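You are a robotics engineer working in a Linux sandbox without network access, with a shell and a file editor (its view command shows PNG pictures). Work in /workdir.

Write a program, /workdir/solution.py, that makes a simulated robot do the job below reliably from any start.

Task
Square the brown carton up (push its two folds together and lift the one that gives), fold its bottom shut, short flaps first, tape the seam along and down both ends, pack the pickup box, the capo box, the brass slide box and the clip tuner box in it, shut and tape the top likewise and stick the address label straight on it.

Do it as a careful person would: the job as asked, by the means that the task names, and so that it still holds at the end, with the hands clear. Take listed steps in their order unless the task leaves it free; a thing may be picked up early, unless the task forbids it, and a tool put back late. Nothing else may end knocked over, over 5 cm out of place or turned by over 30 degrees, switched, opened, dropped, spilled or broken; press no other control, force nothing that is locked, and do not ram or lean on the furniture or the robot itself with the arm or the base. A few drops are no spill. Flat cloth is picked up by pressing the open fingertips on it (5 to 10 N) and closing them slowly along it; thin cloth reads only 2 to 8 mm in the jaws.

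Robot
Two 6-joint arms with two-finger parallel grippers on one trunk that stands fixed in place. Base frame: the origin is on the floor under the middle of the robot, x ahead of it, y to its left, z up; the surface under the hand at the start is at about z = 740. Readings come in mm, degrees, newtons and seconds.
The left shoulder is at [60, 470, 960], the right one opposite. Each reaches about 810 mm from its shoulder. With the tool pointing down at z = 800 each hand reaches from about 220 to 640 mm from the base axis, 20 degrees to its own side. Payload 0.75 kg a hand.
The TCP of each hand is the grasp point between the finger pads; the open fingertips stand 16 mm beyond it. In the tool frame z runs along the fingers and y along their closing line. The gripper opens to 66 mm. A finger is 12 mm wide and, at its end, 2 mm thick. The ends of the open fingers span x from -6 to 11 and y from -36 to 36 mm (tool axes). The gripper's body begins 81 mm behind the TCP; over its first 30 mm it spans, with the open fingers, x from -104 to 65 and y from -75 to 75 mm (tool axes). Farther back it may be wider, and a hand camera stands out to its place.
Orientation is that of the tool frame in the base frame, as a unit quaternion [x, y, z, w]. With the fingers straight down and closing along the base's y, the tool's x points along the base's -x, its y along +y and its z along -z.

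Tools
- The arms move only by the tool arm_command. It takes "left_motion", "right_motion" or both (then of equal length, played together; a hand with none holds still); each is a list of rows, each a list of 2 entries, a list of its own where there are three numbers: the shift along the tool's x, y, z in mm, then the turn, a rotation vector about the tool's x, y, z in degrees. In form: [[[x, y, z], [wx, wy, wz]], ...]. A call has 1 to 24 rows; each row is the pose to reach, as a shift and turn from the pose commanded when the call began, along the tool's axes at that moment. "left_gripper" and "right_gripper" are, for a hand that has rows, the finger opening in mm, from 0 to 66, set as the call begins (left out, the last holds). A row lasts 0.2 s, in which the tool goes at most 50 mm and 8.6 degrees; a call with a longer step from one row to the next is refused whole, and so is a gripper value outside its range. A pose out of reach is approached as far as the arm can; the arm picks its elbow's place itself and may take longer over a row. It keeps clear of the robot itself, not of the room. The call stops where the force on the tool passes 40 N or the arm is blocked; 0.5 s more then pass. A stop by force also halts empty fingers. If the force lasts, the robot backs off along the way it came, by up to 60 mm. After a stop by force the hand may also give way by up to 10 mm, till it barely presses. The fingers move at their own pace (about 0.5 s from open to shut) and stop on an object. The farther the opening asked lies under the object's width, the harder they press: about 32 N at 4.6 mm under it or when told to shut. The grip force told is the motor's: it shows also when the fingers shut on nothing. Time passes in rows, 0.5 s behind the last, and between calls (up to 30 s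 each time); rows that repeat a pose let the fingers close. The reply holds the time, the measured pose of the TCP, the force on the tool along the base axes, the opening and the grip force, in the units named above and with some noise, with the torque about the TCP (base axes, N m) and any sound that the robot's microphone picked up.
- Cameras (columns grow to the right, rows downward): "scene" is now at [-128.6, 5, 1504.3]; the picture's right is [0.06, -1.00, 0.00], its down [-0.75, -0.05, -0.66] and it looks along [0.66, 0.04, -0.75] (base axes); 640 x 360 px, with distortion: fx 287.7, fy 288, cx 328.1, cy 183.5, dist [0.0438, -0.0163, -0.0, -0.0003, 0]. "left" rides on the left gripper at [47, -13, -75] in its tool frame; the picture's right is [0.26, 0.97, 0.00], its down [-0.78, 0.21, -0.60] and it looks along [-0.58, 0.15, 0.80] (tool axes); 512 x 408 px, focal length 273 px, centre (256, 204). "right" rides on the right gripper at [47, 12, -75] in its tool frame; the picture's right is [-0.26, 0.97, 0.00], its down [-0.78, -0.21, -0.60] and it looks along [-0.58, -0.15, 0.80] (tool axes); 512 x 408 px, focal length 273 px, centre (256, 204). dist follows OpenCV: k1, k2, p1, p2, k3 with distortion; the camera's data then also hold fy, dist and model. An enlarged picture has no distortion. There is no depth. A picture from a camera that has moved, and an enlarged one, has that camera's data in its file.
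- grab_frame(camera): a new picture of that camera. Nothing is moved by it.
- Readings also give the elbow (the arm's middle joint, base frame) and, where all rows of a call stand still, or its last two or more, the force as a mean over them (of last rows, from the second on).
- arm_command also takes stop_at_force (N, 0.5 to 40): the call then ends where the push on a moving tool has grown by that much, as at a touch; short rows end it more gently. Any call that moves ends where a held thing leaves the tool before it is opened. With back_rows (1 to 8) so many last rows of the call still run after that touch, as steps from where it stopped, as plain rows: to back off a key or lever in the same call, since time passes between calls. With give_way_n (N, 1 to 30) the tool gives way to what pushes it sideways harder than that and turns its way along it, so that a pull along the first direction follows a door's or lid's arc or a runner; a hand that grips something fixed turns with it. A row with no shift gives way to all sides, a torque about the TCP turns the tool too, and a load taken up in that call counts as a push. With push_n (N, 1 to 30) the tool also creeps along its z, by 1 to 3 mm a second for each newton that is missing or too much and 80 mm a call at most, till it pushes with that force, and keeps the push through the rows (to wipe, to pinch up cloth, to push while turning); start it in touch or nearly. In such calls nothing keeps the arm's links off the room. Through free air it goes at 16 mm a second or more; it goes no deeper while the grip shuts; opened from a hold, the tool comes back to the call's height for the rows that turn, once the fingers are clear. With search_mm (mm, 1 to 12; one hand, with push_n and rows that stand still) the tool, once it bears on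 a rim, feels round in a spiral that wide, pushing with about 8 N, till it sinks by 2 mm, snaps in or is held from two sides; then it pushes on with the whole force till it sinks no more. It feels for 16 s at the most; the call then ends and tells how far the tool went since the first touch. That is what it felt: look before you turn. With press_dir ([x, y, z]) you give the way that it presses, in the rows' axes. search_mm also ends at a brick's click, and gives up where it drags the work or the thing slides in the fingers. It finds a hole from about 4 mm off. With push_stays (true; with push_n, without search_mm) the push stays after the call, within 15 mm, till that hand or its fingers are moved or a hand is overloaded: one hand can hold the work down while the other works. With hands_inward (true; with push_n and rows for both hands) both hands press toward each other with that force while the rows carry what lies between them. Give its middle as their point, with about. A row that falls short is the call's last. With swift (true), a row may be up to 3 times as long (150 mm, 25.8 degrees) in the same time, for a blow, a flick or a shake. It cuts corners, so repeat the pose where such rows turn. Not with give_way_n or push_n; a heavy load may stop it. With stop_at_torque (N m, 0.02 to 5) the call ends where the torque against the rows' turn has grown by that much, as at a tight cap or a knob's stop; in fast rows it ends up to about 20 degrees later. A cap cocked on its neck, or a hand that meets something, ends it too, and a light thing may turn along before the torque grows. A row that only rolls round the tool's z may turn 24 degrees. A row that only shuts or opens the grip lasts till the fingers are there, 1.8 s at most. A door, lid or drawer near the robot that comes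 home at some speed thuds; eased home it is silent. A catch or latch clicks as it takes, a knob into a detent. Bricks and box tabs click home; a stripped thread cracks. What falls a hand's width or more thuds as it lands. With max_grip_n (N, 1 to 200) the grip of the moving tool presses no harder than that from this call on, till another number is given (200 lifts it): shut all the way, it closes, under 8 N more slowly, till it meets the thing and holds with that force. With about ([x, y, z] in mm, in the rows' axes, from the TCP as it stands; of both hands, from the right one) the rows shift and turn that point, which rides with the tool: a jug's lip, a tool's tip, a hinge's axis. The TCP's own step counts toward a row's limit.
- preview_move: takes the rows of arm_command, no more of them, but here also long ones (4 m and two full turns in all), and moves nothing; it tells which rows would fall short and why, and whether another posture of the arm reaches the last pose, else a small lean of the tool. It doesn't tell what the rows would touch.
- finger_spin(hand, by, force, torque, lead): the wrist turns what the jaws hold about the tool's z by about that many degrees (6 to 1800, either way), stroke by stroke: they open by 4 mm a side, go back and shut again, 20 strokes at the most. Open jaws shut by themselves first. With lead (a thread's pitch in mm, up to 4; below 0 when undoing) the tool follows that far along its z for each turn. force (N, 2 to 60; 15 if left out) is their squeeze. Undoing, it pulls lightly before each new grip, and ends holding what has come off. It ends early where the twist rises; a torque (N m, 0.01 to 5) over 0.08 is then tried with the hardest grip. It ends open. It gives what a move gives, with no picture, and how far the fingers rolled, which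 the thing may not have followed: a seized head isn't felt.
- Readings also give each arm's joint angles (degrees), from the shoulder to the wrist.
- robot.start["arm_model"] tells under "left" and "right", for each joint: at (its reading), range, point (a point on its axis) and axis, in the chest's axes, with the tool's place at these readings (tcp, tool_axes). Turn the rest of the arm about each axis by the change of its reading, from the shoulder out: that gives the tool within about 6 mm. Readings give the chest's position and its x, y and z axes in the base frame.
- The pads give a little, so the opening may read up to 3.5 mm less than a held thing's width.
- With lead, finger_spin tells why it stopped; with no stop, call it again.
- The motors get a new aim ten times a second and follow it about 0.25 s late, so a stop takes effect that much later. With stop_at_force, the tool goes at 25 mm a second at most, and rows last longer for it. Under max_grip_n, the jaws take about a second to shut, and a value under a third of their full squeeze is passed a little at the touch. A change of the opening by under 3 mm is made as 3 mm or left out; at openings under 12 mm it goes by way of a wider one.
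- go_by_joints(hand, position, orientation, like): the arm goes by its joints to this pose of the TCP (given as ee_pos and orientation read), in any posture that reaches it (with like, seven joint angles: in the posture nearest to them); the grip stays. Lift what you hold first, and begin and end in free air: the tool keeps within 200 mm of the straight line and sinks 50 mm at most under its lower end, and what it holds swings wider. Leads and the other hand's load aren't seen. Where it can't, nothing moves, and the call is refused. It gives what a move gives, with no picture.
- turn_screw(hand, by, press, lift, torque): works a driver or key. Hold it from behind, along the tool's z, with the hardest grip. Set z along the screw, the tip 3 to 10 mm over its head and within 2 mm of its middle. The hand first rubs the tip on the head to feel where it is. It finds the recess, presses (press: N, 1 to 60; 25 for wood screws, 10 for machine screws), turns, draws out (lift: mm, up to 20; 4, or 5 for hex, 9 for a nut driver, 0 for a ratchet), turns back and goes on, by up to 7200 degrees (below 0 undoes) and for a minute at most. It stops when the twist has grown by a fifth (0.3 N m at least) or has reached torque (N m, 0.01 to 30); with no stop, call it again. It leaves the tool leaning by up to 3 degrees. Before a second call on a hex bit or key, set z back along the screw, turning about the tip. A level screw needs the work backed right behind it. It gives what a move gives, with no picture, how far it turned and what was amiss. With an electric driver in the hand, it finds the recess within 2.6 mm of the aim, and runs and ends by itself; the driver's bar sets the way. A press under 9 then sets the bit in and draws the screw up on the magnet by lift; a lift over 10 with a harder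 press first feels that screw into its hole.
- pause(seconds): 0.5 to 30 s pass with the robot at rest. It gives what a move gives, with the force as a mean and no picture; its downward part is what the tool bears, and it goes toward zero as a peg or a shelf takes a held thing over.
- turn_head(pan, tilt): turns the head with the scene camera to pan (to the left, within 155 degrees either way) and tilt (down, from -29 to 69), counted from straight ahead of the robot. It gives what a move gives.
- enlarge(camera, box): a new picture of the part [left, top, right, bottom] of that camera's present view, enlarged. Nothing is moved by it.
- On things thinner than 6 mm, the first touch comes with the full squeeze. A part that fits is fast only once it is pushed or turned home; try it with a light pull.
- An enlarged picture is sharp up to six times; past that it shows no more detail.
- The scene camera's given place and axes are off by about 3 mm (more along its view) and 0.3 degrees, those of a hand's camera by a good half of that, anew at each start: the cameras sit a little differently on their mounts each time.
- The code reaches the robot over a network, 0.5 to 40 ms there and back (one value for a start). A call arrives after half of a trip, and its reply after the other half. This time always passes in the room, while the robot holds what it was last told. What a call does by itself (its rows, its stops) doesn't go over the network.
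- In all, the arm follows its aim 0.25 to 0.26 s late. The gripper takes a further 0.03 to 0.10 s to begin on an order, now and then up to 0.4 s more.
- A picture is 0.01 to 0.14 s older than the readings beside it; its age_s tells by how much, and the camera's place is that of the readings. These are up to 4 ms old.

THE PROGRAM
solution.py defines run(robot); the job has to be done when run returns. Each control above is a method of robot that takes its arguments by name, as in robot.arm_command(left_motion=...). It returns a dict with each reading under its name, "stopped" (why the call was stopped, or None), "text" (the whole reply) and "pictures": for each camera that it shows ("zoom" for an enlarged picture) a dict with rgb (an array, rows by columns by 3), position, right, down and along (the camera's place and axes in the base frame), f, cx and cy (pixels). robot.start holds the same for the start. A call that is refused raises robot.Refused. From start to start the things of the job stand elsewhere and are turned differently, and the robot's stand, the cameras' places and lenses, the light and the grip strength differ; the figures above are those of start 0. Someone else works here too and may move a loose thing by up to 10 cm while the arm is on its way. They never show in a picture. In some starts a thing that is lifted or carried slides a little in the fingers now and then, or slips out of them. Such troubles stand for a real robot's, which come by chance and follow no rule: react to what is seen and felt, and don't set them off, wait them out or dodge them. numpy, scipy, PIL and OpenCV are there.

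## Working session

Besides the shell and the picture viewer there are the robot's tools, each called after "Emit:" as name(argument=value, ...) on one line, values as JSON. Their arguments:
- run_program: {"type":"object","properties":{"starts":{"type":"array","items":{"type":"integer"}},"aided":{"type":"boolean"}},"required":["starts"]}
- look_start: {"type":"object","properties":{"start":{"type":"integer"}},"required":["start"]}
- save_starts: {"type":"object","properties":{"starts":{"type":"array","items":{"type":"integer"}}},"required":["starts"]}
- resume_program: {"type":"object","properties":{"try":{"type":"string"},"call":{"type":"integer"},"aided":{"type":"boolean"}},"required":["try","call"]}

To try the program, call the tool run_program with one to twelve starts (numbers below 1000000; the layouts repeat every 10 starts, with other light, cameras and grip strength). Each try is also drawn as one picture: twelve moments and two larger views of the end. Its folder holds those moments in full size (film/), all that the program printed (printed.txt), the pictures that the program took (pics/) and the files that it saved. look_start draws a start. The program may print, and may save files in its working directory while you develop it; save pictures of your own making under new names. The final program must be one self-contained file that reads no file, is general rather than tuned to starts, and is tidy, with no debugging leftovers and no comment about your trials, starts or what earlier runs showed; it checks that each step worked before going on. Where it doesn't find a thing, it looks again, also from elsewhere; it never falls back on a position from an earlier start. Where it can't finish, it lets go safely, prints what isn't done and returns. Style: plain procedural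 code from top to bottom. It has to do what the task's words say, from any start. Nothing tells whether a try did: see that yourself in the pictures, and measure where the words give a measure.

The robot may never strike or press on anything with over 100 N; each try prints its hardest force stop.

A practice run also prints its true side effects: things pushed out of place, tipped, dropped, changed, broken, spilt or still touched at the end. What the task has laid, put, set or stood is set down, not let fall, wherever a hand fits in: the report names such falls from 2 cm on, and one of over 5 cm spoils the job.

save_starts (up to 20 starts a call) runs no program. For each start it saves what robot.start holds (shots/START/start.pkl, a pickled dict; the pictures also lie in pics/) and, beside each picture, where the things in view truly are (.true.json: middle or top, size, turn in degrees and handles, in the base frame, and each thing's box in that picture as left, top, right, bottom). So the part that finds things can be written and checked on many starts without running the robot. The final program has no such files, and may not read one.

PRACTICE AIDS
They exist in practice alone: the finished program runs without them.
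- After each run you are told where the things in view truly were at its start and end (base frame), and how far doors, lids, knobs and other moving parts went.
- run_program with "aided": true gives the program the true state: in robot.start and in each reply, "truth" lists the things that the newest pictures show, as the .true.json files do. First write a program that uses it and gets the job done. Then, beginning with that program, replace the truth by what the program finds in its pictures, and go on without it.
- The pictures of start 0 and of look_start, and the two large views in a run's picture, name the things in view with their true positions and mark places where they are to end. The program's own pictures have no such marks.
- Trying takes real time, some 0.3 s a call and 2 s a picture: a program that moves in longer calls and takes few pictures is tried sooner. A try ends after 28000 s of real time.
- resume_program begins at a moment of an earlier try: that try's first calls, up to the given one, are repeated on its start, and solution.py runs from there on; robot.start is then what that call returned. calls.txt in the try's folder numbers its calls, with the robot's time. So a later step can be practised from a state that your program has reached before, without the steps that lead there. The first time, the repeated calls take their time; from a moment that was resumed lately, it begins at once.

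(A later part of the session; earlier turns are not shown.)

```bash
cd /workdir && cat src/10_base.py src/20_cam.py src/30_see.py
```

```text
"""Set up the flat carton, pack the four boxes in it, tape it shut and label it.

Lengths are in mm, angles in degrees, forces in N. Poses are 4 x 4 matrices in the base frame.
"""
from itertools import cycle, product
from types import SimpleNamespace

import cv2
import numpy as np
from scipy.optimize import least_squares, minimize
from scipy.spatial.transform import Rotation

HANDS = ("left", "right")
SIDE = {"left": 1, "right": -1}
TABLE = 740.0
X, Y, UP = np.eye(3)
TIP = np.array([0.0, 0.0, 16.0])

# What the program knows about the robot and the room; filled in by run().
S = SimpleNamespace()


class Failed(Exception):
    """A step could not be done."""


def need(condition, what):
    if not condition:
        raise Failed(what)


# ---------------------------------------------------------------- geometry

def vec(*values):
    return np.array(values, float)


def unit(v):
    return v / np.linalg.norm(v)


def sin(angle):
    return np.sin(np.radians(angle))


def cos(angle):
    return np.cos(np.radians(angle))


def wrap(angle, period=360):
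    return (angle + period / 2) % period - period / 2


def heading(angle):
    return vec(cos(angle), sin(angle), 0)


def bearing(v):
    return np.degrees(np.arctan2(v[1], v[0]))


def turn(axis, angle=1.0):
    """Rotation about a unit axis by an angle, or by a rotation vector alone."""
    return cv2.Rodrigues(np.radians(axis * angle))[0]


def turn_vector(rotation):
    return Rotation.from_matrix(rotation).as_rotvec(degrees=True)


def pose(position, rotation=np.eye(3)):
    result = np.eye(4)
    result[:3, :3], result[:3, 3] = rotation, position
    return result


def place(frame, points):
    return np.asarray(points, float) @ frame[:3, :3].T + frame[:3, 3]


def inverse(frame):
    return pose(-frame[:3, 3] @ frame[:3, :3], frame[:3, :3].T)


def shifted(frame, shift):
    return pose(frame[:3, 3] + shift, frame[:3, :3])


def apart(first, last):
    return np.linalg.norm(first[:3, 3] - last[:3, 3])


def turned(first, last):
    return np.linalg.norm(turn_vector(last[:3, :3] @ first[:3, :3].T))


def between(first, last, share):
    """The pose that is that share of the straight way from one to another."""
    spin = turn_vector(last[:3, :3] @ first[:3, :3].T)
    return pose(first[:3, 3] * (1 - share) + last[:3, 3] * share, turn(spin, share) @ first[:3, :3])


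def flat_pose(x, y, yaw, z=TABLE):
    return pose((x, y, z), turn(UP, yaw))


def axes(along, closing):
    """Tool axes from the direction of the fingers and, roughly, their closing line."""
    z = unit(along)
    y = unit(closing - z * (closing @ z))
    return np.column_stack([np.cross(y, z), y, z])


def pointing(yaw, pitch=0.0):
    """Tool axes with the fingers swung up from straight down toward the bearing yaw."""
    return axes(heading(yaw) * sin(pitch) - UP * cos(pitch), heading(yaw + 90))


def tip_at(point, rotation):
    return pose(point - rotation @ TIP, rotation)


# ---------------------------------------------------------------- model of the arms

UPPER_ARM, FOREARM, WRIST, CRANK = 305.9, 300.0, 199.7, 11.22
LIMITS = vec([-175, -104, 2, -175, -105, -175], [108, 70, 178, 175, 126, 175])
STIFFNESS = vec(80, 250, 250, 60, 100, 20)          # N m per radian
FRICTION = vec(0.28, 0.1, 0.21, 0.09, 0.1, 0.36)    # degrees of lag without load
READ_JOINTS = [0, 1, 3, 4, 5, 6]


def shoulder(hand):
    return vec(60, 470 * SIDE[hand], 960)


def chain(hand, joints):
    """The tool's pose, and each joint's axis and a point on it."""
    s = -SIDE[hand]
    waist = turn(UP, s * joints[0])
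    forearm = waist @ turn(Y, joints[1] + joints[2])
    rolled = forearm @ turn(UP, s * joints[3])
    tool = rolled @ turn(Y, joints[4]) @ turn(UP, s * joints[5])
    root = shoulder(hand)
    elbow = root + waist @ turn(Y, joints[1] + CRANK)[:, 2] * UPPER_ARM
    wrist = elbow + forearm[:, 2] * FOREARM
    lines = np.array([s * UP, waist[:, 1], waist[:, 1], s * forearm[:, 2], rolled[:, 1], s * tool[:, 2]])
    return pose(wrist + tool[:, 2] * WRIST, tool), lines, np.array([root, root, elbow, wrist, wrist, wrist])


def read_pose(hand, joints):
    """The tool's pose as the robot reckons it."""
    return chain(hand, joints)[0]


def tool_pose(hand, joints):
    """The tool's true pose at these true joint angles."""
    return S.base[hand] @ read_pose(hand, joints)


def joints_for(hand, goal, near=None):
    """Joint angles for a pose: those nearest to near, else with the wrist bent down. None if too far."""
    s, goal = -SIDE[hand], inverse(S.base[hand]) @ goal
    wrist = place(goal, -WRIST * UP) - shoulder(hand)
    reach = np.linalg.norm(wrist)
    if not 60 < reach < UPPER_ARM + FOREARM - 3:
        return None
    waist, drop = bearing(wrist), np.degrees(np.arccos(wrist[2] / reach))
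    a, b = (np.degrees(np.arccos((m * m + reach * reach - n * n) / (2 * m * reach)))
            for m, n in ((UPPER_ARM, FOREARM), (FOREARM, UPPER_ARM)))
    rest = (turn(UP, waist) @ turn(Y, drop + b)).T @ goal[:3, :3]
    down = vec(s * waist, drop - a - CRANK, a + b + CRANK, s * bearing(rest[:, 2]),
               np.degrees(np.arccos(np.clip(rest[2, 2], -1, 1))), s * bearing((-rest[2, 0], rest[2, 1])))
    if near is None:
        return down
    options = [near + wrap(q - near) for q in (down, down * vec(1, 1, 1, 1, -1, 1) + vec(0, 0, 0, 180, 0, 180))]
    return min(options, key=lambda q: np.abs(q - near).sum())


def joint_margin(hand, joints):
    """How many degrees a posture is from the joint limits and from a straight wrist or elbow."""
    if joints is None:
        return -99.0
    read = joints - S.offset[hand]
    return min((read - LIMITS[0]).min(), (LIMITS[1] - read).min(), abs(read[4]) - 5, read[2] - 20)


def path_joints(hand, poses, near=None):
    """The first posture for a sequence of poses, and the smallest joint margin along it."""
    first = joints = joints_for(hand, poses[0], near)
    margin = joint_margin(hand, joints)
    for goal in poses[1:]:
        if joints is not None:
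            joints = joints_for(hand, goal, joints)
            margin = min(margin, joint_margin(hand, joints))
    return first, margin


def spring_lead(hand, joints, force):
    """How far each joint has to be led to bear its load and the force, and its friction lag."""
    tool, lines, points = chain(hand, joints)

    def torque(point, pull):
        return (lines * np.cross(point - points, pull)).sum(1) / 1000

    own = (torque(points[2], 3.65 * UP) * vec(1, 1, 0, 0, 0, 0) + torque(points[3], 3.74 * UP)
           + torque(place(tool, (-10, 0, 100 - WRIST)), 4.86 * UP))
    weight, middle = S.load[hand]
    extra = torque(place(tool, middle), weight * UP) + torque(place(tool, S.contact[hand]), force)
    return np.degrees((own + extra) / STIFFNESS), FRICTION + 0.275 * np.degrees(np.abs(2 * own + extra) / STIFFNESS)


# ---------------------------------------------------------------- keeping clear

def hand_points(gap):
    """Points on the outline of the fingers and the gripper's body, in the tool frame."""
    points = [(x, s * (gap / 2 + 2 + 0.4 * back), 16 - back) for s in (1, -1) for back in (0, 12, 25, 45, 66)
              for x in (-2 - 0.38 * back, 9 + 0.3 * back)]
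    points += [(x, y, z) for y in (-76, -38, 0, 38, 76) for x, z in ((-20, -74), (20, -74), (-36, -100), (30, -100))]
    points += [(x, y, z) for x, z in ((58, -72), (66, -84), (-62, -113), (-102, -94), (-116, -120), (-75, -140),
                                      (30, -200), (-35, -200)) for y in (-25, 0, 25)]
    return np.array(points, float)


def block(frame, size):
    """An obstacle: a box of that size standing on the frame's origin."""
    return frame, np.asarray(size, float)


def clearance(points, blocks):
    """The smallest distance of the points from the blocks, below zero inside one."""
    least = 999.0
    for frame, size in blocks:
        out = np.abs(place(inverse(frame), points) - UP * size / 2) - size / 2
        least = min(least, (np.linalg.norm(np.maximum(out, 0), axis=1) + np.minimum(out.max(1), 0)).min())
    return least


def arm_points(hand, joints):
    tool, _, points = chain(hand, joints)
    forearm = np.linspace(points[2], points[3], 7) - 35 * UP
    return place(S.base[hand], np.vstack([place(tool, hand_points(S.gap[hand])), place(tool, S.held[hand]), forearm]))


def other(hand):
    return HANDS[hand == "left"]


def room_for(hand, postures):
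    """The smallest clearance of the arm in these postures from the room and from the other arm."""
    points = np.vstack([arm_points(hand, joints) for joints in postures])
    partner = arm_points(other(hand), S.joints[other(hand)])
    return min(clearance(points, S.blocks.values()), np.linalg.norm(points[:, None] - partner, axis=2).min() - 35)


# ---------------------------------------------------------------- moving

def read_joints(hand):
    return np.array(S.reading[hand + "_joint angles"])[READ_JOINTS]


def actual(hand):
    """Where the tool truly is."""
    joints = read_joints(hand)
    read = pose(S.reading[hand + "_ee_pos"], Rotation.from_quat(S.reading[hand + "_orientation"]).as_matrix())
    return tool_pose(hand, joints + S.offset[hand]) @ inverse(read_pose(hand, joints)) @ read


def aim(hand):
    """Where the tool is meant to be."""
    return tool_pose(hand, S.joints[hand])


def lag(hand):
    """How far the tool is from where it is meant to be."""
    return actual(hand)[:3, 3] - aim(hand)[:3, 3]


def gap_of(hand):
    return S.reading[hand + "_finger_gap"]


def adopt_reading(hand):
    """Carry on from where the arm stands, as the robot does after a stop."""
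    S.joints[hand], S.force[hand], S.way[hand] = read_joints(hand) + S.offset[hand], np.zeros(3), np.zeros(6)
    S.sent[hand] = read_pose(hand, read_joints(hand) + spring_lead(hand, S.joints[hand], np.zeros(3))[0])
    S.adrift.add(hand)


def anchor_command(hand):
    """Give the arm an absolute command where it stands, since rows are only relative to the last one."""
    adopt_reading(hand)
    S.reading = S.robot.go_by_joints(hand=hand, position=S.sent[hand][:3, 3].tolist(),
                                     orientation=Rotation.from_matrix(S.sent[hand][:3, :3]).as_quat().tolist(),
                                     like=np.insert(read_joints(hand), 2, 0).tolist())
    S.adrift.discard(hand)


def commands_for(hand, steps):
    """The poses to command so that the soft arm truly follows these (joints, force) steps, and its joints' ways."""
    last, way = S.joints[hand] + spring_lead(hand, S.joints[hand], S.force[hand])[0], S.way[hand]
    commands = []
    for joints, force in steps:
        lead, friction = spring_lead(hand, joints, force)
        way, last = np.clip(way + (joints + lead - last) / 0.15, -1, 1), joints + lead
        commands.append((read_pose(hand, np.clip(last - S.offset[hand] + way * friction, *LIMITS)), way))
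    return commands


def rows_fit(hand, commands):
    poses = [S.sent[hand]] + [command for command, _ in commands]
    return all(apart(a, b) < 49 and turned(a, b) < 8.4 for a, b in zip(poses, poses[1:]))


def halved(hand, steps):
    pairs = zip([(S.joints[hand], S.force[hand])] + steps, steps)
    return [step for a, b in pairs for step in (((a[0] + b[0]) / 2, (a[1] + b[1]) / 2), b)]


def play(steps, grips, options):
    """Send equally long lists of (joints, force) steps. Returns why they were stopped, or None."""
    for _ in range(3):
        commands = {hand: commands_for(hand, steps[hand]) for hand in steps}
        if all(rows_fit(hand, commands[hand]) for hand in steps):
            break
        steps = {hand: halved(hand, steps[hand]) for hand in steps}
    else:
        raise Failed("a move was too abrupt for the arm")
    for start in range(0, len(next(iter(steps.values()))), 24):
        request = dict(options)
        for hand in steps:
            rows = [inverse(S.sent[hand]) @ command for command, _ in commands[hand][start:start + 24]]
            request[hand + "_motion"] = [[row[:3, 3].tolist(), turn_vector(row[:3, :3]).tolist()] for row in rows]
            if hand in grips:
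                request[hand + "_gripper"] = S.gap[hand] = float(grips[hand])
        S.reading = S.robot.arm_command(**request)
        S.heard += S.reading.get("heard") or ""
        stopped = S.reading["stopped"] or next((key for key in S.reading if "out of reach" in key), None)
        for hand in steps:
            S.joints[hand], S.force[hand] = steps[hand][start:start + 24][-1]
            S.sent[hand], S.way[hand] = commands[hand][start:start + 24][-1]
        for hand in HANDS if S.reading["stopped"] else steps if stopped or "push_n" in options else ():
            adopt_reading(hand)
        if stopped:
            return stopped
    return None


def move(left=None, right=None, step=25.0, swing=6.0, hold=0, grips=None, **options):
    """Move along straight lines through waypoints, each a pose or a pair of pose and force to exert.

    step and swing are the most mm and degrees per row. Returns why the move was stopped, or None.
    """
    grips = grips or {}
    ways = {hand: way for hand, way in zip(HANDS, (left, right)) if way is not None or hand in grips}
    for hand, way in ways.items():
        way = [(aim(hand), S.force[hand])] + ([] if way is None else way if isinstance(way, list) else [way])
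        ways[hand] = [point if isinstance(point, tuple) else (point, np.zeros(3)) for point in way]
    steps = {hand: [] for hand in ways}
    for index in range(max(2, *map(len, ways.values())) - 1):
        legs = {hand: (way[min(index, len(way) - 1)], way[min(index + 1, len(way) - 1)]) for hand, way in ways.items()}
        count = max(max(apart(a[0], b[0]) / step, turned(a[0], b[0]) / swing, np.linalg.norm(b[1] - a[1]) / 3, 1)
                    for a, b in legs.values())
        for hand, (a, b) in legs.items():
            for t in np.linspace(0, 1, int(np.ceil(count)) + 1)[1:]:
                joints = joints_for(hand, between(a[0], b[0], t), steps[hand][-1][0] if steps[hand] else S.joints[hand])
                need(joints is not None, f"the {hand} hand cannot reach far enough")
                steps[hand].append((joints, a[1] * (1 - t) + b[1] * t))
    return play({hand: rows + rows[-1:] * hold for hand, rows in steps.items()}, grips, options)


def grip(hand, gap, **options):
    move(grips={hand: gap}, hold=3, **options)


def nudge(hand, *shifts, **options):
    """Shift the tool, without force, through these offsets from where it is meant to be."""
    return move(**{hand: [shifted(aim(hand), shift) for shift in shifts]}, **options)


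def push(hand, direction, force, goal=None, **options):
    """Let the tool feel its way in a direction till it pushes with that force, and keep it up on the way to goal."""
    return move(**{hand: goal or aim(hand)}, push_n=force, press_dir=(direction @ S.sent[hand][:3, :3]).tolist(),
                **options)


def sweep(hand, start, end, pace):
    """Postures on the straight line in joint space, close enough together to be rows."""
< truncated lines 388-411 >
...d]
    enough = min(30, room_for(hand, [start]) - 2, room_for(hand, [end]) - 2)
    routes = []
    for first, last in ((0, 0), (0, 2), (2, 0), (2, 2), (0, 5), (5, 0), (2, 5), (5, 2), (5, 5), (8, 8)):
        stops = [raised(hand, start, 36 * k) for k in range(first + 1)]
        stops += [raised(hand, end, 36 * k) for k in range(last, -1, -1)]
        legs = [sweep(hand, a, b, pace) for a, b in zip(stops, stops[1:])]
        room = room_for(hand, sum(legs, []))
        routes.append((max(enough - room, 0) + max(22 - room_for(hand, legs[first]), 0) / 4, room, sum(legs, [])))
        if routes[-1][0] == 0:
            break
    _, room, route = min(routes, key=lambda entry: entry[0])
    need(room >= min(enough, 5), f"there is no free way for the {hand} hand")
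    stopped = play({hand: [(joints, np.zeros(3)) for joints in route]}, {} if gap is None else {hand: gap}, {})
    if stopped and np.abs(S.joints[hand] - start).max() > 5:
        return travel(hand, end, pace=pace)
    need(not stopped, f"the {hand} arm was stopped on its way: {stopped}")


def park(*hands):
    """Take hands out of the head camera's view of the table."""
    for hand in hands:
        travel(hand, pose((270, 500 * SIDE[hand], 1100), pointing(0)))


# ---------------------------------------------------------------- cameras

def as_view(picture, camera="scene"):
    rotation = Rotation.from_matrix(np.column_stack([picture[k] for k in ("right", "down", "along")])).as_matrix()
    return SimpleNamespace(rgb=np.asarray(picture["rgb"]), frame=pose(picture["position"], rotation),
                           f=picture["f"], centre=vec(picture["cx"], picture["cy"]) - 0.5, camera=camera)


def corrected(view, error):
    return SimpleNamespace(**{**vars(view), "frame": error @ view.frame})


def project(view, points):
    local = place(inverse(view.frame), points)
    return view.centre + view.f * local[..., :2] / np.maximum(local[..., 2:], 1)


def on_plane(view, pixels, point, normal=UP):
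    """Where the rays through the pixels meet a plane."""
    flat = (np.asarray(pixels, float) - view.centre) / view.f
    rays = flat @ view.frame[:3, :2].T + view.frame[:3, 2]
    origin = view.frame[:3, 3]
    return origin + rays * ((point - origin) @ normal / (rays @ normal))[..., None]


def look(point, height):
    """An enlarged picture from the head camera that is so many mm high at a point."""
    size = np.array(S.head.rgb.shape[1::-1])
    half = size * min(height * S.head.f / place(inverse(S.head.frame), point)[2] / size[1], 1) / 2
    middle = np.clip(project(S.head, point), half, size - half)
    reply = S.robot.enlarge(camera="scene", box=[int(v) for v in np.r_[middle - half, middle + half]])
    return corrected(as_view(reply["pictures"]["zoom"]), S.head_error)


def camera_error(hand, joints):
    return tool_pose(hand, joints + S.offset[hand]) @ S.mount_error[hand] @ inverse(read_pose(hand, joints))


def hand_picture(hand):
    """A picture from a hand's camera. It is older than the readings, so the arm first has to come to rest."""
    S.reading = S.robot.pause(seconds=0.5)
    return as_view(S.robot.grab_frame(camera=hand)["pictures"][hand], hand)


def hand_look(hand):
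    """A picture from a hand's camera, with the place where that camera truly is."""
    view = hand_picture(hand)
    return corrected(view, camera_error(hand, read_joints(hand)))


def grey(view):
    return cv2.cvtColor(view.rgb, cv2.COLOR_RGB2GRAY)


def local_contrast(image):
    mean = cv2.GaussianBlur(image.astype(np.float32), (0, 0), 8)
    return np.clip(128 + 200 * (image - mean) / (mean + 10), 0, 255).astype(np.uint8)


# ---------------------------------------------------------------- calibration

LEAFLET_LEAN = 30
# Places and rolls of a hand's camera, on its own side, from which it looks at the leaflet.
STATIONS = (((430, 50, 1000), 135), ((300, 100, 1150), 180), ((300, 100, 1150), 0), ((300, 300, 980), -90),
            ((430, 330, 1100), 180), ((430, 330, 1100), 90), ((300, 300, 980), 90))


def find_leaflet():
    """The middle of the leaflet: the densest patch of print behind the work."""
    view = look(vec(730, 0, 860), 560)
    corners = cv2.goodFeaturesToTrack(local_contrast(grey(view)), 400, 0.05, 3)[:, 0]
    points = on_plane(view, corners, UP * 870)
    near = np.linalg.norm(points[:, None] - points, axis=2) < 220
    return np.median(points[near[near.sum(1).argmax()]], axis=0)


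def match_print(reference, view):
    """Pixels of the same flat print in two pictures, or None."""
    first, second = grey(reference), grey(view)
    sift = cv2.SIFT_create(2000, contrastThreshold=0.02)
    (keys_a, marks_a), (keys_b, marks_b) = sift.detectAndCompute(first, None), sift.detectAndCompute(second, None)
    pairs = [m for m, n in cv2.BFMatcher().knnMatch(marks_b, marks_a, k=2) if m.distance < 0.8 * n.distance]
    here = np.float32([keys_a[m.trainIdx].pt for m in pairs])
    there = np.float32([keys_b[m.queryIdx].pt for m in pairs])
    corners = cv2.goodFeaturesToTrack(first, 400, 0.03, 6)[:, 0]
    for tolerance in (2.0, 0.6, 0.6):
        mapping, fits = cv2.findHomography(here, there, cv2.RANSAC, tolerance) if len(here) >= 15 else (None, None)
        if mapping is None or fits.sum() < 15:
            return None
        result = here[fits[:, 0] > 0], there[fits[:, 0] > 0]
        warped = cv2.warpPerspective(second, mapping, first.shape[::-1], flags=cv2.WARP_INVERSE_MAP | cv2.INTER_CUBIC)
        moved, found, error = cv2.calcOpticalFlowPyrLK(local_contrast(cv2.GaussianBlur(first, (0, 0), 0.9)),
                                                       local_contrast(warped), corners, None, maxLevel=1)
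        good = (found[:, 0] > 0) & (error[:, 0] < 15)
        here, there = corners[good], cv2.perspectiveTransform(moved[None], mapping)[0][good]
    return result if len(result[0]) >= 30 else None


def fit_errors(reference, middle, shots, touches):
    """Find the errors of the head camera and of each arm's mount, joints and camera. Returns the misfit in pixels."""
    spread = np.r_[3, 3, 3, 0.3, 0.3, 0.3, 30, 0.1, 100,
                   [2, 1, 1, 4, 4, 4, 2, 2, 2, 0.2, 0.2, 0.2, 4, 4, 4, 0.5, 0.5, 0.5] * 2]

    def adopt(values):
        x = values * spread
        S.head_error = pose(reference.frame[:3, 3] + x[:3], turn(x[3:6])) @ pose(-reference.frame[:3, 3])
        for hand, y in zip(HANDS, x[9:].reshape(2, 18)):
            S.joints[hand], S.offset[hand] = S.joints[hand] + y[:6] - S.offset[hand], y[:6]
            S.mount_error[hand] = pose(y[6:9], turn(y[9:12]))
            S.base[hand] = pose(shoulder(hand) + y[12:15], turn(y[15:])) @ pose(-shoulder(hand))
        leaning = turn(UP, x[6]) @ turn(Y, LEAFLET_LEAN + x[7])
        return middle + leaning[:, 0] * x[8], leaning

    def printed(pixels, point, leaning):
        return on_plane(corrected(reference, S.head_error), pixels, point, leaning[:, 0])

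    def misfit(values):
        plane = adopt(values)
        errors = [(project(corrected(view, camera_error(hand, joints)), printed(here, *plane)) - there).ravel()
                  * 6 / np.sqrt(len(here)) for hand, joints, view, here, there in shots]
        heights = [place(tool_pose(hand, joints + S.offset[hand]), TIP)[2] - TABLE for hand, joints in touches]
        return np.r_[values, heights, np.concatenate(errors)]

    values = least_squares(misfit, least_squares(misfit, np.zeros(len(spread))).x, loss="soft_l1").x
    point, leaning = adopt(values)
    centre = printed(np.vstack([shot[3] for shot in shots]), point, leaning).mean(0)
    S.leaflet = flat_pose(*(centre - leaning[:, 2] * (centre[2] - TABLE) / leaning[2, 2])[:2], bearing(leaning[:, 0]))
    return np.linalg.norm(misfit(values)[len(values) + len(touches):]) / 6 / np.sqrt(len(shots))


def shoot_leaflet(hand, reference, middle):
    """Pictures of the leaflet from a hand in several postures, matched with the head camera's."""
    shots = []
    for (x, y, z), roll in STATIONS:
        eye = vec(min(x, middle[0] - 290), y * SIDE[hand] + middle[1] / 2, z)
        camera = pose(eye, axes(middle - eye, -UP) @ turn(UP, roll * SIDE[hand]))
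        joints = joints_for(hand, camera @ inverse(S.mount[hand]))
        if joint_margin(hand, joints) > 3 and room_for(hand, [joints]) > 20:
            travel(hand, joints, gap=66)
            view = hand_picture(hand)
            matched = match_print(reference, view)
            if matched:
                shots.append((hand, read_joints(hand), view, *matched))
    park(hand)
    return shots


def feel_table(hand):
    """Joint readings at which the fingertips rest on bare spots of the table."""
    touches = []
    for wish in ((300, 250), (560, 250)):
        view = look(vec(440, 330 * SIDE[hand], TABLE), 520)
        bare = cv2.distanceTransform(colours(view)["table"].astype(np.uint8), cv2.DIST_L2, 3)
        spots = on_plane(view, np.argwhere(bare > 26)[::5, ::-1], UP * TABLE)
        for spot in sorted(spots, key=lambda spot: np.linalg.norm(spot[:2] - vec(1, SIDE[hand]) * wish))[:300]:
            above = tip_at(spot + UP * 110, pointing(0))
            if joint_margin(hand, joints_for(hand, above)) > 3 and room_for(hand, [joints_for(hand, above)]) > 15:
                travel(hand, above, gap=0)
                if not nudge(hand, -UP * 92, step=12):
                    push(hand, -UP, 3, hold=12)
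                    touches += [(hand, read_joints(hand))] * bool(abs(place(actual(hand), TIP)[2] - TABLE) < 14)
                move(**{hand: above})
                break
        park(hand)
    return touches


def calibrate():
    """Find how far the arms truly are from their readings, by the leaflet's print and the table's top."""
    S.blocks["things"] = block(flat_pose(600, 0, 0), (900, 1400, 90))
    park(*HANDS)
    S.robot.turn_head(pan=0, tilt=45)
    S.head = as_view(S.robot.grab_frame(camera="scene")["pictures"]["scene"])
    S.white["scene"] = white_point(look(vec(480, 0, TABLE), 900))
    for _ in range(3):
        S.head_error = np.eye(4)
        middle = find_leaflet()
        S.blocks["leaflet"] = block(flat_pose(middle[0] + 20, middle[1], 0), (260, 480, 270))
        reference = look(middle, 420)
        shots = [shoot_leaflet(hand, reference, middle) for hand in HANDS]
        if min(map(len, shots)) >= 4 and fit_errors(reference, middle, sum(shots, []), []) < 1.5:
            break
    else:
        raise Failed("the arms could not be calibrated on the leaflet")
    S.blocks["leaflet"] = block(S.leaflet @ pose(0, turn(Y, LEAFLET_LEAN)) @ pose(X * 80), (160, 480, 315))
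    fit_errors(reference, middle, sum(shots, []), feel_table("left") + feel_table("right"))
    del S.blocks["things"]

# ---------------------------------------------------------------- colours and outlines

# Ranges of hue (degrees) and saturation, in logarithmic colour ratios with white at zero.
COLOURS = {"table": (-175, -130, 0.16, 0.37), "green": (-165, -128, 0.37, 9), "blue": (115, 160, 0.2, 9),
           "red": (-25, 12, 0.45, 9), "brown": (-80, -38, 0.21, 0.56), "orange": (-68, -45, 0.56, 9),
           "yellow": (-90, -70, 0.6, 9)}


def colour_ratios(view):
    light = np.log(cv2.GaussianBlur(view.rgb.astype(np.float32), (0, 0), 0.8) + 4)
    return np.dstack([light[..., 0] - light[..., 1], light[..., 2] - light[..., 1], light[..., 1]])


def white_point(view):
    """The colour ratios and brightness that white has in a picture, judged by the green table."""
    ratios = colour_ratios(view)
    return np.median(ratios[(ratios[..., 0] < -0.11) & (ratios[..., 1] < 0)], axis=0) + (0.23, 0.12, 0.84)


def colours(view):
    """A mask for each colour, and for white and dark."""
    ratios = colour_ratios(view) - S.white[view.camera]
    hue, strength = np.degrees(np.arctan2(ratios[..., 1], ratios[..., 0])), np.hypot(ratios[..., 0], ratios[..., 1])
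    masks = {name: (hue > a) & (hue <= b) & (strength > c) & (strength <= d) for name, (a, b, c, d) in COLOURS.items()}
    masks["white"] = (strength < 0.16) & (ratios[..., 2] > -0.6)
    masks["dark"] = (strength < 0.2) & (ratios[..., 2] < -0.85) & ~masks["table"]
    return masks


def prism(outline, low, high):
    """The faces of a prism over a convex outline with an even number of corners, as quadrangles."""
    bottom, top = (np.c_[outline, np.full(len(outline), z)] for z in (low, high))
    sides = [[bottom[i - 1], bottom[i], top[i], top[i - 1]] for i in range(len(outline))]
    caps = [ring[[i, i + 1, -i - 2, -i - 1]] for ring in (bottom, top) for i in range(len(outline) // 2 - 1)]
    return np.array(sides + caps)


def cuboid(size, x=0.0, y=0.0, low=0.0):
    return prism(vec([1, 1], [-1, 1], [-1, -1], [1, -1]) * size[:2] / 2 + (x, y), low, low + size[2])


def drum(x, y, radius, low, high):
    angles = np.arange(0, 360, 22.5)
    return prism(np.c_[x + radius * cos(angles), y + radius * sin(angles)], low, high)


def outline(view, faces):
    """The pixels that these faces cover."""
    mask = np.zeros(view.rgb.shape[:2], np.uint8)
    for corners in np.round(project(view, faces) * 16).clip(-1e6, 1e6).astype(np.int32):
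        cv2.fillConvexPoly(mask, corners, 1, cv2.LINE_8, 4)
    return mask


def in_picture(view, points):
    pixels = project(view, points)
    return ((pixels > 1) & (pixels < vec(*view.rgb.shape[1::-1]) - 2)).all()


def covered(view, faces, weights):
    """The sum of the weights over the pixels that the faces cover."""
    mask = outline(view, faces)
    return cv2.mean(weights, mask)[0] * cv2.countNonZero(mask)


def climb(merit, start, steps, rounds=2):
    """The values near start with the highest merit; steps gives the scale of each."""
    best = np.array(start, float)
    for k in range(rounds):
        simplex = np.vstack([np.zeros(len(best)), np.eye(len(best)) * (-0.5) ** k])
        found = minimize(lambda x: -merit(best + x * steps), simplex[0], method="Nelder-Mead",
                         options={"initial_simplex": simplex, "xatol": 0.03, "fatol": 1e9, "adaptive": True})
        best = best + found.x * steps
    return best, -found.fun


def blobs(view, mask, height, least):
    """The patches of a mask that cover at least so many mm^2 of a level plane, largest first, as points."""
    mask = cv2.morphologyEx(mask.astype(np.uint8), cv2.MORPH_OPEN, np.ones((2, 2)))
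    mask = cv2.morphologyEx(mask, cv2.MORPH_CLOSE, np.ones((5, 5)))
    found = []
    for contour in cv2.findContours(mask, cv2.RETR_EXTERNAL, cv2.CHAIN_APPROX_NONE)[0]:
        points = on_plane(view, contour[:, 0], UP * height)[:, :2].astype(np.float32)
        found.append((cv2.contourArea(points), points))
    return [points for area, points in sorted(found, key=lambda entry: -entry[0]) if area >= least]


def rectangle(points):
    """The middle, length, width and bearing of the smallest rectangle round the points."""
    middle, (a, b), angle = cv2.minAreaRect(points)
    return vec(*middle), max(a, b), min(a, b), angle if a >= b else angle + 90
```

```bash
cd /workdir && sed -n 385,415p src/10_base.py; cat src/40_find.py src/45_carton.py src/50_boxes.py
```

```text
def sweep(hand, start, end, pace):
    """Postures on the straight line in joint space, close enough together to be rows."""
    coarse = [tool_pose(hand, joints) for joints in np.linspace(start, end, 9)]
    count = 8 * max(max(apart(a, b) / 36, turned(a, b) / 6.2) for a, b in zip(coarse, coarse[1:]))
    count = int(np.ceil(max(count, np.abs(end - start).max() / 9, 1e-3) / pace))
    return list(np.linspace(start, end, count + 1)[1:])


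def raised(hand, joints, height):
    """The posture with the tool that much higher, drawn in toward the shoulder as far as need be."""
    tool = tool_pose(hand, joints)
    inward = unit((shoulder(hand) - place(tool, -WRIST * UP)) * vec(1, 1, 0))
    for pull in range(0, height + 1, 20):
        higher = joints_for(hand, shifted(tool, UP * height + inward * pull), joints)
        if higher is not None and higher[2] > 30:
            return np.r_[higher[:3], higher[3:] if joint_margin(hand, higher) > 2 else joints[3:]]
    return joints


def travel(hand, goal, gap=None, pace=1.0):
    """Take the arm through free air to a pose or a posture, as high over the things as it has to."""
    end = joints_for(hand, goal) if goal.ndim == 2 else goal
    need(joint_margin(hand, end) > 0, f"the {hand} hand cannot take the pose that it needs")
    if hand in S.adrift:
        anchor_command(hand)
    start = S.joints[hand]
    enough = min(30, room_for(hand, [start]) - 2, room_for(hand, [end]) - 2)
    routes = []
    for first, last in ((0, 0), (0, 2), (2, 0), (2, 2), (0, 5), (5, 0), (2, 5), (5, 2), (5, 5), (8, 8)):
        stops = [raised(hand, start, 36 * k) for k in range(first + 1)]

# ---------------------------------------------------------------- the things on the table

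BOXES = {"pickup": ("blue", vec(95, 54, 36)), "capo": ("red", vec(95, 50, 26)),
         "brass slide": ("yellow", vec(72, 34, 34)), "clip tuner": ("green", vec(68, 52, 30))}
LABEL, LABEL_HEIGHT = vec(114, 76, 0), 815.0
# The tape gun's frame has its origin in the roller, x from the handle to the roller, z along the axle.
ROLL_AT = vec(-106, 59, 0)
ROLL, HANDLE = drum(*ROLL_AT[:2], 54, -24, 24), cuboid(vec(126, 22, 32), -229, 33.6, -16)


def evidence(masks, *names):
    """Per pixel: 1 for these colours, 0 for print and for what may be the robot, -1 for other colours."""
    mine = np.any([masks[name] for name in names], axis=0)
    foreign = np.any([masks[name] for name in COLOURS if name not in names], axis=0)
    return mine.astype(np.float32) - foreign


def fit_lying(view, parts, guesses):
    """The place on the table where parts, each a pair of faces and pixel weights, fit best, and how well."""
    def merit(values):
        return sum(covered(view, place(flat_pose(*values), faces), weights) for faces, weights in parts)

    values, score = climb(merit, max(guesses, key=merit), vec(5, 5, 5))
    frame = flat_pose(*values)
    seen = sum(covered(view, place(frame, faces), np.maximum(np.abs(weights), 0.2)) for faces, weights in parts)
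    return frame, score / max(seen, 1)


def refit(view, frame, size, weights):
    """The shift and turn in its own frame with which a block fits best, and the mean weight that it then covers."""
    weights = weights.astype(np.float32)

    def faces(values):
        return place(frame @ flat_pose(*values, 0), cuboid(size))

    change, score = climb(lambda values: covered(view, faces(values), weights) - np.sum((values * (2, 1, 1)) ** 2),
                          np.zeros(3), vec(4, 4, 3))
    return change, score / max(outline(view, faces(change)).sum(), 1)


def on_table(points, margin=0):
    """Whether a patch lies on the part of the table that is in front of the leaflet or beside it."""
    middle = np.r_[points.mean(0), TABLE]
    ahead, aside, _ = place(inverse(S.leaflet), middle)
    return 150 < middle[0] < 850 and abs(middle[1]) < 680 and (ahead < -margin or abs(aside) > 230 + ahead * 0.25)


def find_box(view, name, floor=TABLE):
    """The pose and size of a box as it lies, on whichever face, or None."""
    colour, size = BOXES[name]
    weights = evidence(colours(view), colour)
    if S.gun is not None:
        weights[outline(view, place(S.gun, np.vstack([ROLL, HANDLE * (1.02, 1, 1.3)]))) > 0] = 0
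    found = []
    for points in [points for points in blobs(view, weights > 0, floor + 15, 700) if on_table(points)][:2]:
        hull = cv2.convexHull(points)[:, 0]
        weights[cv2.erode(outline(view, [np.c_[hull, np.full(len(hull), floor + 15)]]), np.ones((5, 5))) > 0] = 1
        guesses = [np.r_[points.mean(0) + (shift, 0), yaw] for yaw in range(0, 180, 15) for shift in (0, -15)]
        for bonus, lying in ((1.05, size), (1, size[[0, 2, 1]]), (1, size[[1, 2, 0]])):
            faces = cuboid(lying, low=floor - TABLE)
            frame, quality = fit_lying(view, [(faces, weights)], guesses)
            found.append((bonus * covered(view, place(frame, faces), weights), quality, frame, lying))
    _, quality, frame, lying = max(found, key=lambda entry: entry[0], default=(0, 0, None, None))
    return block(shifted(frame, UP * (floor - TABLE)), lying) if quality > 0.6 else None


def find_gun(view):
    """The pose of the tape gun lying on its side, or None."""
    masks = colours(view)
    for points in blobs(view, masks["orange"], TABLE + 30, 4000)[:3]:
        level = pose(UP * 29 - ROLL_AT)
        parts = [(place(level, ROLL), evidence(masks, "orange", "red")), (place(level, HANDLE), evidence(masks, "red"))]
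        frame, quality = fit_lying(view, parts, [np.r_[points.mean(0), yaw] for yaw in range(0, 360, 5)])
        if quality > 0.6:
            return frame @ level
    return None


def find_label(view):
    """The middle of the label on its feeder, with x from the free end into the feeder, or None."""
    masks = colours(view)
    around = masks["table"] | masks["brown"]
    feeder, dark = cuboid(vec(120, 118, 75), 26), (~(around | masks["white"])).astype(np.float32) - around
    patches = cv2.morphologyEx(masks["white"].astype(np.uint8), cv2.MORPH_CLOSE, np.ones((5, 5)))
    for points in blobs(view, cv2.morphologyEx(patches, cv2.MORPH_OPEN, np.ones((11, 11))), LABEL_HEIGHT, 6000):
        middle, length, width, yaw = rectangle(points)
        whole = in_picture(view, np.c_[points, np.full(len(points), LABEL_HEIGHT)])
        if whole and abs(length - LABEL[0]) < 15 and -15 < width - LABEL[1] < 30 and on_table(points, 40):
            weights = np.where(masks["white"], 1, -1).astype(np.float32)
            weights[outline(view, place(flat_pose(*middle, yaw, LABEL_HEIGHT), cuboid(LABEL * 0.88))) > 0] = 1
            frame = fit_lying(view, [(cuboid(LABEL, low=LABEL_HEIGHT - TABLE), weights)], [np.r_[middle, yaw]])[0]
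            ends = frame, frame @ flat_pose(0, 0, 180, 0)
            frame = max(ends, key=lambda end: covered(view, place(end, feeder), dark))
            if cv2.mean(dark, outline(view, place(frame, feeder)))[0] > 0.2:
                return shifted(frame, UP * (LABEL_HEIGHT - TABLE))
    return None


def seek(finder, near=None, height=520):
    """What the finder sees: near a point first, then anywhere on the table, at last from the hands."""
    for point in [near] * (near is not None) + [vec(440, y, TABLE) for y in (0, -360, 360)]:
        found = finder(look(point, height if point is near else 520))
        if found is not None:
            return found
    for hand in [hand for hand in HANDS if hand not in S.busy]:
        for y in (380, 150):
            travel(hand, pose((330, y * SIDE[hand], 1050), pointing(-SIDE[hand] * 30, 10)), gap=66)
            found = finder(hand_look(hand))
            park(hand)
            if found is not None:
                return found
    return None


def gun_pose():
    """Where the tape gun is, on the table or in the right hand."""
    return actual("right") @ inverse(S.gun_grip) if S.gun is None else S.gun


def note_gun(frame):
    S.gun = frame
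    S.blocks["roll"] = block(frame @ pose(ROLL_AT - UP * 29), (104, 104, 54))
    S.blocks["handle"] = block(frame @ pose((-231, 33.6, -29)), (130, 22, 46))
    S.blocks["roller"] = block(frame @ pose((-25, 15, -29)), (80, 60, 56))


def survey():
    """Find the tape gun, the label and the boxes that are not packed yet."""
    park(*HANDS)
    views = [look(vec(440, y, TABLE), 520) for y in (-360, 360)]

    def locate(name, finder, views):
        found = next((found for found in map(finder, views) if found is not None), None)
        found = seek(finder) if found is None else found
        need(found is not None, f"the {name} was not found")
        return found

    note_gun(locate("tape gun", find_gun, views))
    S.label = locate("label", find_label, views[::-1])
    S.blocks["feeder"] = block(S.label @ pose((24, 0, TABLE - LABEL_HEIGHT)), (124, 118, 75))
    S.blocks["label"] = block(S.label @ pose((-42, 0, TABLE - LABEL_HEIGHT)), (34, 80, 78))
    for name in S.unpacked:
        S.blocks[name] = locate(name + " box", lambda view: find_box(view, name), views)


# ---------------------------------------------------------------- seeing the carton

LENGTH, WIDTH, FLAP, TUBE = 240.0, 170.0, 85.0, 271.0
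# Heights over the table of the flaps' hinges: standing on the open top flaps, and on the taped bottom.
BOTTOM_UP, UPRIGHT = 187.0, 103.0
# The flaps' inward directions in the carton's frame, whose x runs along the seam.
RIGHT, BACK, LEFT, FRONT = range(4)
INWARD = np.array([-X, -Y, X, Y])
# How far the flaps stand folded in at the stages of shutting them.
OPEN, SHUT = vec(0, 0, 0, 0), vec(90, 90, 90, 90)
STAGES = (OPEN, vec(60, 0, 60, 0), vec(87, 0, 87, 45), vec(87, 45, 87, 45), SHUT)


def tube_faces(angle):
    """The carton lying on a long wall, its short walls raised by an angle. The origin is in its left fold."""
    x, z = WIDTH * cos(angle), WIDTH * sin(angle) + 6
    section = vec([-2, 0], [LENGTH + 2, 0], [LENGTH + 2 + x, z], [-2 + x, z])
    return prism(section, -TUBE / 2, TUBE / 2)[..., [0, 2, 1]]


def carton_faces(rim, flaps=(0, 0, 0, 0), skew=0.0):
    """The standing carton: four walls, its four upper flaps, folded in by these angles, and its floor."""
    corners = vec([1, 1], [-1, 1], [-1, -1], [1, -1]) * (LENGTH + 4, WIDTH + 4) / 2
    corners[:, 0] += corners[:, 1] * sin(skew)
    walls = prism(corners, 0, rim)[:4]
    hinges = walls[:, [3, 2]] - UP * vec(4, 0, 4, 0)[:, None, None]
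    lips = FLAP * (cos(vec(*flaps))[:, None] * UP + sin(vec(*flaps))[:, None] * INWARD)
    return np.vstack([walls, np.hstack([hinges, hinges[:, ::-1] + lips[:, None]]), [walls[:, 0]]])


def carton_evidence(view):
    """Per pixel: 1 for what must be the carton, -1 for what cannot be it, else 0."""
    masks = colours(view)
    rows, columns = np.indices(view.rgb.shape[:2])
    pixels = project(S.backdrop, on_plane(view, np.dstack([columns, rows]), UP * TABLE)).astype(np.float32)
    doubtful, paper = (cv2.remap(mask, pixels, None, cv2.INTER_NEAREST) > 0 for mask in S.backdrop_masks)
    doubtful |= outline(view, place(gun_pose(), np.vstack([ROLL, cuboid(vec(90, 90, 54), -25, 25, -27)]))) > 0
    card = (masks["brown"] | masks["orange"]) & ~doubtful
    return card.astype(np.float32) - (masks["table"] | masks["white"] & paper)


def note_backdrop():
    """Remember what is brown or white beside the table and on the leaflet, and find the table's front edge."""
    view = S.backdrop = look(vec(520, 0, TABLE + 60), 900)
    masks = colours(view)
    top = cv2.morphologyEx(masks["table"].astype(np.uint8), cv2.MORPH_OPEN, np.ones((5, 5)))
    points = on_plane(view, np.argwhere(top)[:, ::-1], UP * TABLE)
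    points = points[(points[:, 0] < 800) & (np.abs(points[:, 1]) < 700)]
    hull = cv2.convexHull(points[:, :2].astype(np.float32))[:, 0]
    S.table_edge = next(x for x in range(100, 800, 4) if cv2.pointPolygonTest(hull, (x, -50), False) > 0) + 12
    inside = outline(view, [np.c_[hull, np.full(len(hull), TABLE)]])
    inside[outline(view, place(S.blocks["leaflet"][0], cuboid(S.blocks["leaflet"][1] - (0, 0, 8), low=8))) > 0] = 0
    S.backdrop_masks = [cv2.dilate((mask & (inside == 0)).astype(np.uint8), np.ones((3, 3)))
                        for mask in (masks["brown"] | masks["orange"], masks["white"])]


def fit_carton(view, faces_for, guesses):
    """The pose and shape value for which the carton's outline fits best, or None if it fits badly."""
    weights = carton_evidence(view)

    def faces(values):
        return place(flat_pose(*values[:3]), faces_for(values[3]))

    def merit(values):
        return covered(view, faces(values), weights)

    guesses, rough = sorted(guesses, key=merit), []
    while guesses and len(rough) < 4:
        rough.append(climb(merit, guesses[-1], vec(20, 20, 8, 6), 1))
        guesses = [guess for guess in guesses if abs(guess[2] - guesses[-1][2]) > 20]
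    values, score = climb(merit, max(rough, key=lambda entry: entry[1])[0], vec(8, 8, 4, 6))
    near = cv2.dilate(outline(view, faces(values)), np.ones((61, 61)))
    quality = score / max(np.count_nonzero((weights > 0) & (near > 0)), 0.4 * outline(view, faces(values)).sum(), 1)
    return (flat_pose(*values[:3]), values[3], quality) if quality > 0.9 else None


def carton_spots(view, height):
    return [points.mean(0) for points in blobs(view, carton_evidence(view) > 0, TABLE + height, 20000)[:1]]


def find_tube(view):
    """The left fold of the lying carton, with x toward the right one, and how far it is opened; or None."""
    guesses = [np.r_[on_plane(view, project(view, np.r_[spot, TABLE]), UP * (TABLE + WIDTH / 2 * sin(angle)))[:2]
                     - heading(yaw)[:2] * (LENGTH + WIDTH * cos(angle)) / 2, yaw, angle]
               for spot in carton_spots(view, 0) for yaw in range(-150, -29, 6) for angle in range(2, 120, 11)]
    return fit_carton(view, tube_faces, guesses) if guesses else None


def find_standing(view, rim, flaps):
    """The middle of the standing carton's footprint, with x along the seam, and its skew; or None."""
    guesses = [np.r_[spot + (x, y), yaw, 0] for spot in carton_spots(view, rim / 2 + 30)
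               for yaw in range(-150, 30, 12) for x in (-30, 0, 30) for y in (-20, 0, 20)]
    return fit_carton(view, lambda skew: carton_faces(rim, flaps, skew), guesses) if guesses else None


def hidden(view, points, faces):
    """Which of the points lie behind one of the faces, which are parallelograms."""
    eye = view.frame[:3, 3]
    behind = np.zeros(len(points), bool)
    for a, b, _, d in faces:
        s, t, depth = np.linalg.solve(np.column_stack([b - a, d - a, a - eye]) + 1e-6, (points - eye).T)
        behind |= (depth < -1.01) & (0 < s / -depth) & (s / -depth < 1) & (0 < t / -depth) & (t / -depth < 1)
    return behind


def flap_angles(view, footprint, rim, skew, guess):
    """How far each flap is folded in: so that its free edges show best, and it hides nothing that shows."""
    weights = carton_evidence(view)
    light = np.log(cv2.GaussianBlur(grey(view).astype(np.float32), (0, 0), 0.8) + 20)
    slope = np.hypot(cv2.Sobel(light, -1, 1, 0), cv2.Sobel(light, -1, 0, 1))
    edges = cv2.GaussianBlur(np.minimum(cv2.dilate(slope, np.ones((3, 3))), 0.5), (0, 0), 1.5)

    def contrast(faces, chosen, sides):
        points = np.vstack([np.linspace(faces[chosen, k], faces[chosen, (k + 1) % 4], count).reshape(-1, 3)
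                            for k, count in sides])
        pixels = project(view, points[~hidden(view, points, faces)]).astype(np.float32)
        return cv2.remap(edges, pixels[None], None, cv2.INTER_LINEAR) - 0.25

    def merit(angles):
        faces = place(footprint, carton_faces(rim, angles, skew))
        return (contrast(faces, slice(4, 8), ((1, 8), (2, 20), (3, 8))).sum()
                + contrast(faces, slice(0, 4), ((0, 20), (1, 8))).clip(0).sum() + covered(view, faces, weights) / 250)

    best = guess
    for flap in (FRONT, BACK, LEFT, RIGHT) * 2:
        lowest = 78 if flap in (LEFT, RIGHT) and max(best[FRONT], best[BACK]) > 24 else -20
        best = max((np.where(np.arange(4) == flap, angle, best) for angle in range(lowest, 100, 2)), key=merit)
    return best


def see_standing(rim, stages=STAGES):
    """The standing carton's frame at the height of its hinges and its flaps' angles, or None."""
    view = look(vec(S.work[0, 3], -50, TABLE + rim / 2 + 40), 500)
    fits = [(find_standing(view, rim, flaps), flaps) for flaps in stages]
    found, flaps = max(fits, key=lambda fit: fit[0][2] if fit[0] else 0)
    if found is None:
        return None
    if flaps is not SHUT:
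        flaps = flap_angles(view, found[0], rim, found[1], flaps)
        found = find_standing(view, rim, flaps) or found
    wider = 6 + 2 * max(0, -FLAP * sin(flaps.min()))
    S.blocks["carton"] = block(found[0], (LENGTH + wider, WIDTH + wider, rim + FLAP * cos(flaps.min()) + 3))
    return found[0] @ pose(UP * rim), flaps


# ---------------------------------------------------------------- moving the boxes

def corners_of(item):
    frame, size = item
    return place(frame, cuboid(size)[-2:].reshape(-1, 3))


def rim_of(item):
    """Points along a block's upper and lower edges."""
    corners = corners_of(item).reshape(2, 4, 3)
    return np.linspace(corners, np.roll(corners, 1, axis=1), 4, endpoint=False).reshape(-1, 3)


def box_grips(size):
    """Tool poses, in a box's frame, that grip it across its width; the plainest come first."""
    return [flat_pose(0, 0, end, 0) @ tip_at(vec(share * size[0], 0, max(size[2] - depth, 6)), pointing(0, pitch))
            for depth, pitch in [*product([23], range(0, 49, 12)), (10, 0), (10, 24)]
            for share in (0, 0.14, -0.14, 0.28, -0.28) for end in (0, 180)]


def room_to_lower(hand, tool, height, gap, blocks):
    """The clearance of the hand, that far open, as it comes straight down to the pose; less if the arm is cramped."""
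    way = [shifted(tool, UP * z) for z in np.linspace(height, 0, height // 20 + 1)]
    ease = path_joints(hand, way)[1] / 2
    if ease < 2:
        return ease
    return min(ease, clearance(np.vstack([place(tool, hand_points(gap)) for tool in way]), blocks))


def was_blocked(frame):
    return any(apart(frame, blocked) < 8 and turned(frame, blocked) < 8 for blocked in S.blocked)


def plan_carry(name, goals, walls=None, frame=None):
    """A hand, its grip on the box, and the first of the goals (pose, height to come from) that it can take it to."""
    frame, size = S.blocks[name][0] if frame is None else frame, S.blocks[name][1]
    others = [item for key, item in S.blocks.items() if key != name]
    picks = [(room_to_lower(hand, frame @ held, 60, min(size[1] + 12, 66), others), hand, held)
             for held in box_grips(size) for hand in HANDS if not was_blocked(frame @ held)]
    picks = sorted((pick for pick in picks if pick[0] > 2), key=lambda pick: -min(pick[0], 5.5))
    for goal, height in goals:
        for (_, hand, held), either in product(picks, (goal, goal @ flat_pose(0, 0, 180, 0))):
            if not was_blocked(goal) and room_to_lower(hand, either @ held, height, size[1] + 8, walls or others) > 2:
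                return hand, held, either, height
    return None


def box_again(view, name, frame, size):
    """The pose of a box in a new picture, or None if it does not show where it was thought to be.

    Glare can take the colour from its top, so its white print counts as well.
    """
    masks = colours(view)
    coloured = np.any([masks[colour] for colour in COLOURS], axis=0)
    weights = np.select([masks[BOXES[name][0]] | masks["white"], coloured, masks["dark"]], [1, -1, -0.6], 0.2)
    change, share = refit(view, frame, size, weights)
    return frame @ flat_pose(*change, 0) if np.abs(change).max() < 10 and share > -0.3 else None


def holds(hand, size):
    return abs(gap_of(hand) - size[1] + 1) < 5


def pick_box(name, hand, held):
    """Look at the box from above, grip it and lift it. False if it is no longer there or was missed."""
    frame, size = S.blocks[name]
    travel(hand, shifted(frame @ held, UP * 60), gap=66)
    for height in (60, 33):
        move(**{hand: shifted(frame @ held, UP * height)}, step=15)
        seen = box_again(hand_look(hand), name, frame, size)
        frame = box_again(look(frame[:3, 3], 260), name, frame, size) if seen is None else seen
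        if frame is None:
            return False
    for height in (16, 0):
        if move(**{hand: shifted(frame @ held, UP * height)}, step=8, hold=1, grips={hand: min(size[1] + 12, 66)}) \
                or np.linalg.norm(lag(hand)) > 6:
            break
    else:
        grip(hand, 0)
    if S.gap[hand] > 0 or not holds(hand, size):
        S.blocked.append(S.blocks[name][0] @ held)
        grip(hand, 66)
        nudge(hand, UP * 60, step=15)
        return False
    S.held[hand], S.load[hand] = place(inverse(held), rim_of(block(np.eye(4), size))), (1.0, TIP)
    del S.blocks[name]
    if nudge(hand, UP * 50, step=12) and not holds(hand, size):
        empty_hand(hand)
        return False
    return True


def empty_hand(hand):
    S.held[hand], S.load[hand], S.contact[hand] = np.zeros((0, 3)), (0.0, TIP), TIP


def lower_box(hand, tool, height):
    """Lower the hand till the box in it stands. Returns how high over the pose that was."""
    for z in [*range(height - 40, 15, -40), 10, 4, -1, -5]:
        if move(**{hand: shifted(tool, UP * z)}, step=12) or lag(hand)[2] > 4:
            break
    return actual(hand)[2, 3] - tool[2, 3]


def carry_box(name, hand, held, goal, height):
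    """Take a box to the goal and set it down there, or back where it was if something is in the way."""
    home, size = S.blocks[name]
    if not pick_box(name, hand, held):
        return
    for frame, above in ((goal, height), (home, 60)):
        travel(hand, shifted(frame @ held, UP * above), pace=0.7)
        if not holds(hand, size):
            break
        if lower_box(hand, frame @ held, above) < 18 or frame is home:
            grip(hand, min(size[1] + 10, 66))
            S.blocks[name] = block(frame, size)
            empty_hand(hand)
        move(**{hand: shifted(frame @ held, UP * above)}, step=15)
        if name in S.blocks:
            break
        S.blocked += [goal, goal @ flat_pose(0, 0, 180, 0)]
    empty_hand(hand)


def free_spots(name, zone, handy=False):
    """Places on the bare table, away from the zone's points, where a box could wait; the nearest come first."""
    frame, size = S.blocks[name]
    view = look(vec(440, np.sign(frame[1, 3]) * 360, TABLE), 620)
    masks = colours(view)
    bare = cv2.dilate(masks["table"].astype(np.uint8), np.ones((3, 3))) | outline(view, place(frame, cuboid(size + 8)))
    others = [item for key, item in S.blocks.items() if key not in (name, "table")]
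    wish = vec(400, 280 * np.sign(frame[1, 3]), TABLE) if handy else frame[:3, 3]
    spots = [vec(x, y * np.sign(frame[1, 3]), TABLE) for x in range(260, 660, 20) for y in range(120, 620, 20)]
    for spot in sorted(spots, key=lambda spot: np.linalg.norm(spot - wish)):
        for yaw in (0, 90, 45, 135):
            goal = flat_pose(*spot[:2], yaw)
            points = rim_of(block(goal, size + (10, 30, 0)))
            columns, rows = project(view, points[points[:, 2] < TABLE + 1]).astype(int).T
            if in_picture(view, points) and bare[rows, columns].all() \
                    and clearance(points, others) > 8 and clearance(zone, [block(goal, size)]) > 16:
                yield goal, 60


def clear_zone(zone):
    """Set aside the boxes that lie at these points."""
    for _ in range(12):
        in_the_way = [name for name in S.unpacked if clearance(zone, [S.blocks[name]]) < 7]
        if not in_the_way:
            return
        for name in in_the_way:
            plan = plan_carry(name, free_spots(name, zone))
            if plan:
                carry_box(name, *plan)
                break
        else:
            break
        survey()
    raise Failed("no room could be made for the carton")
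```

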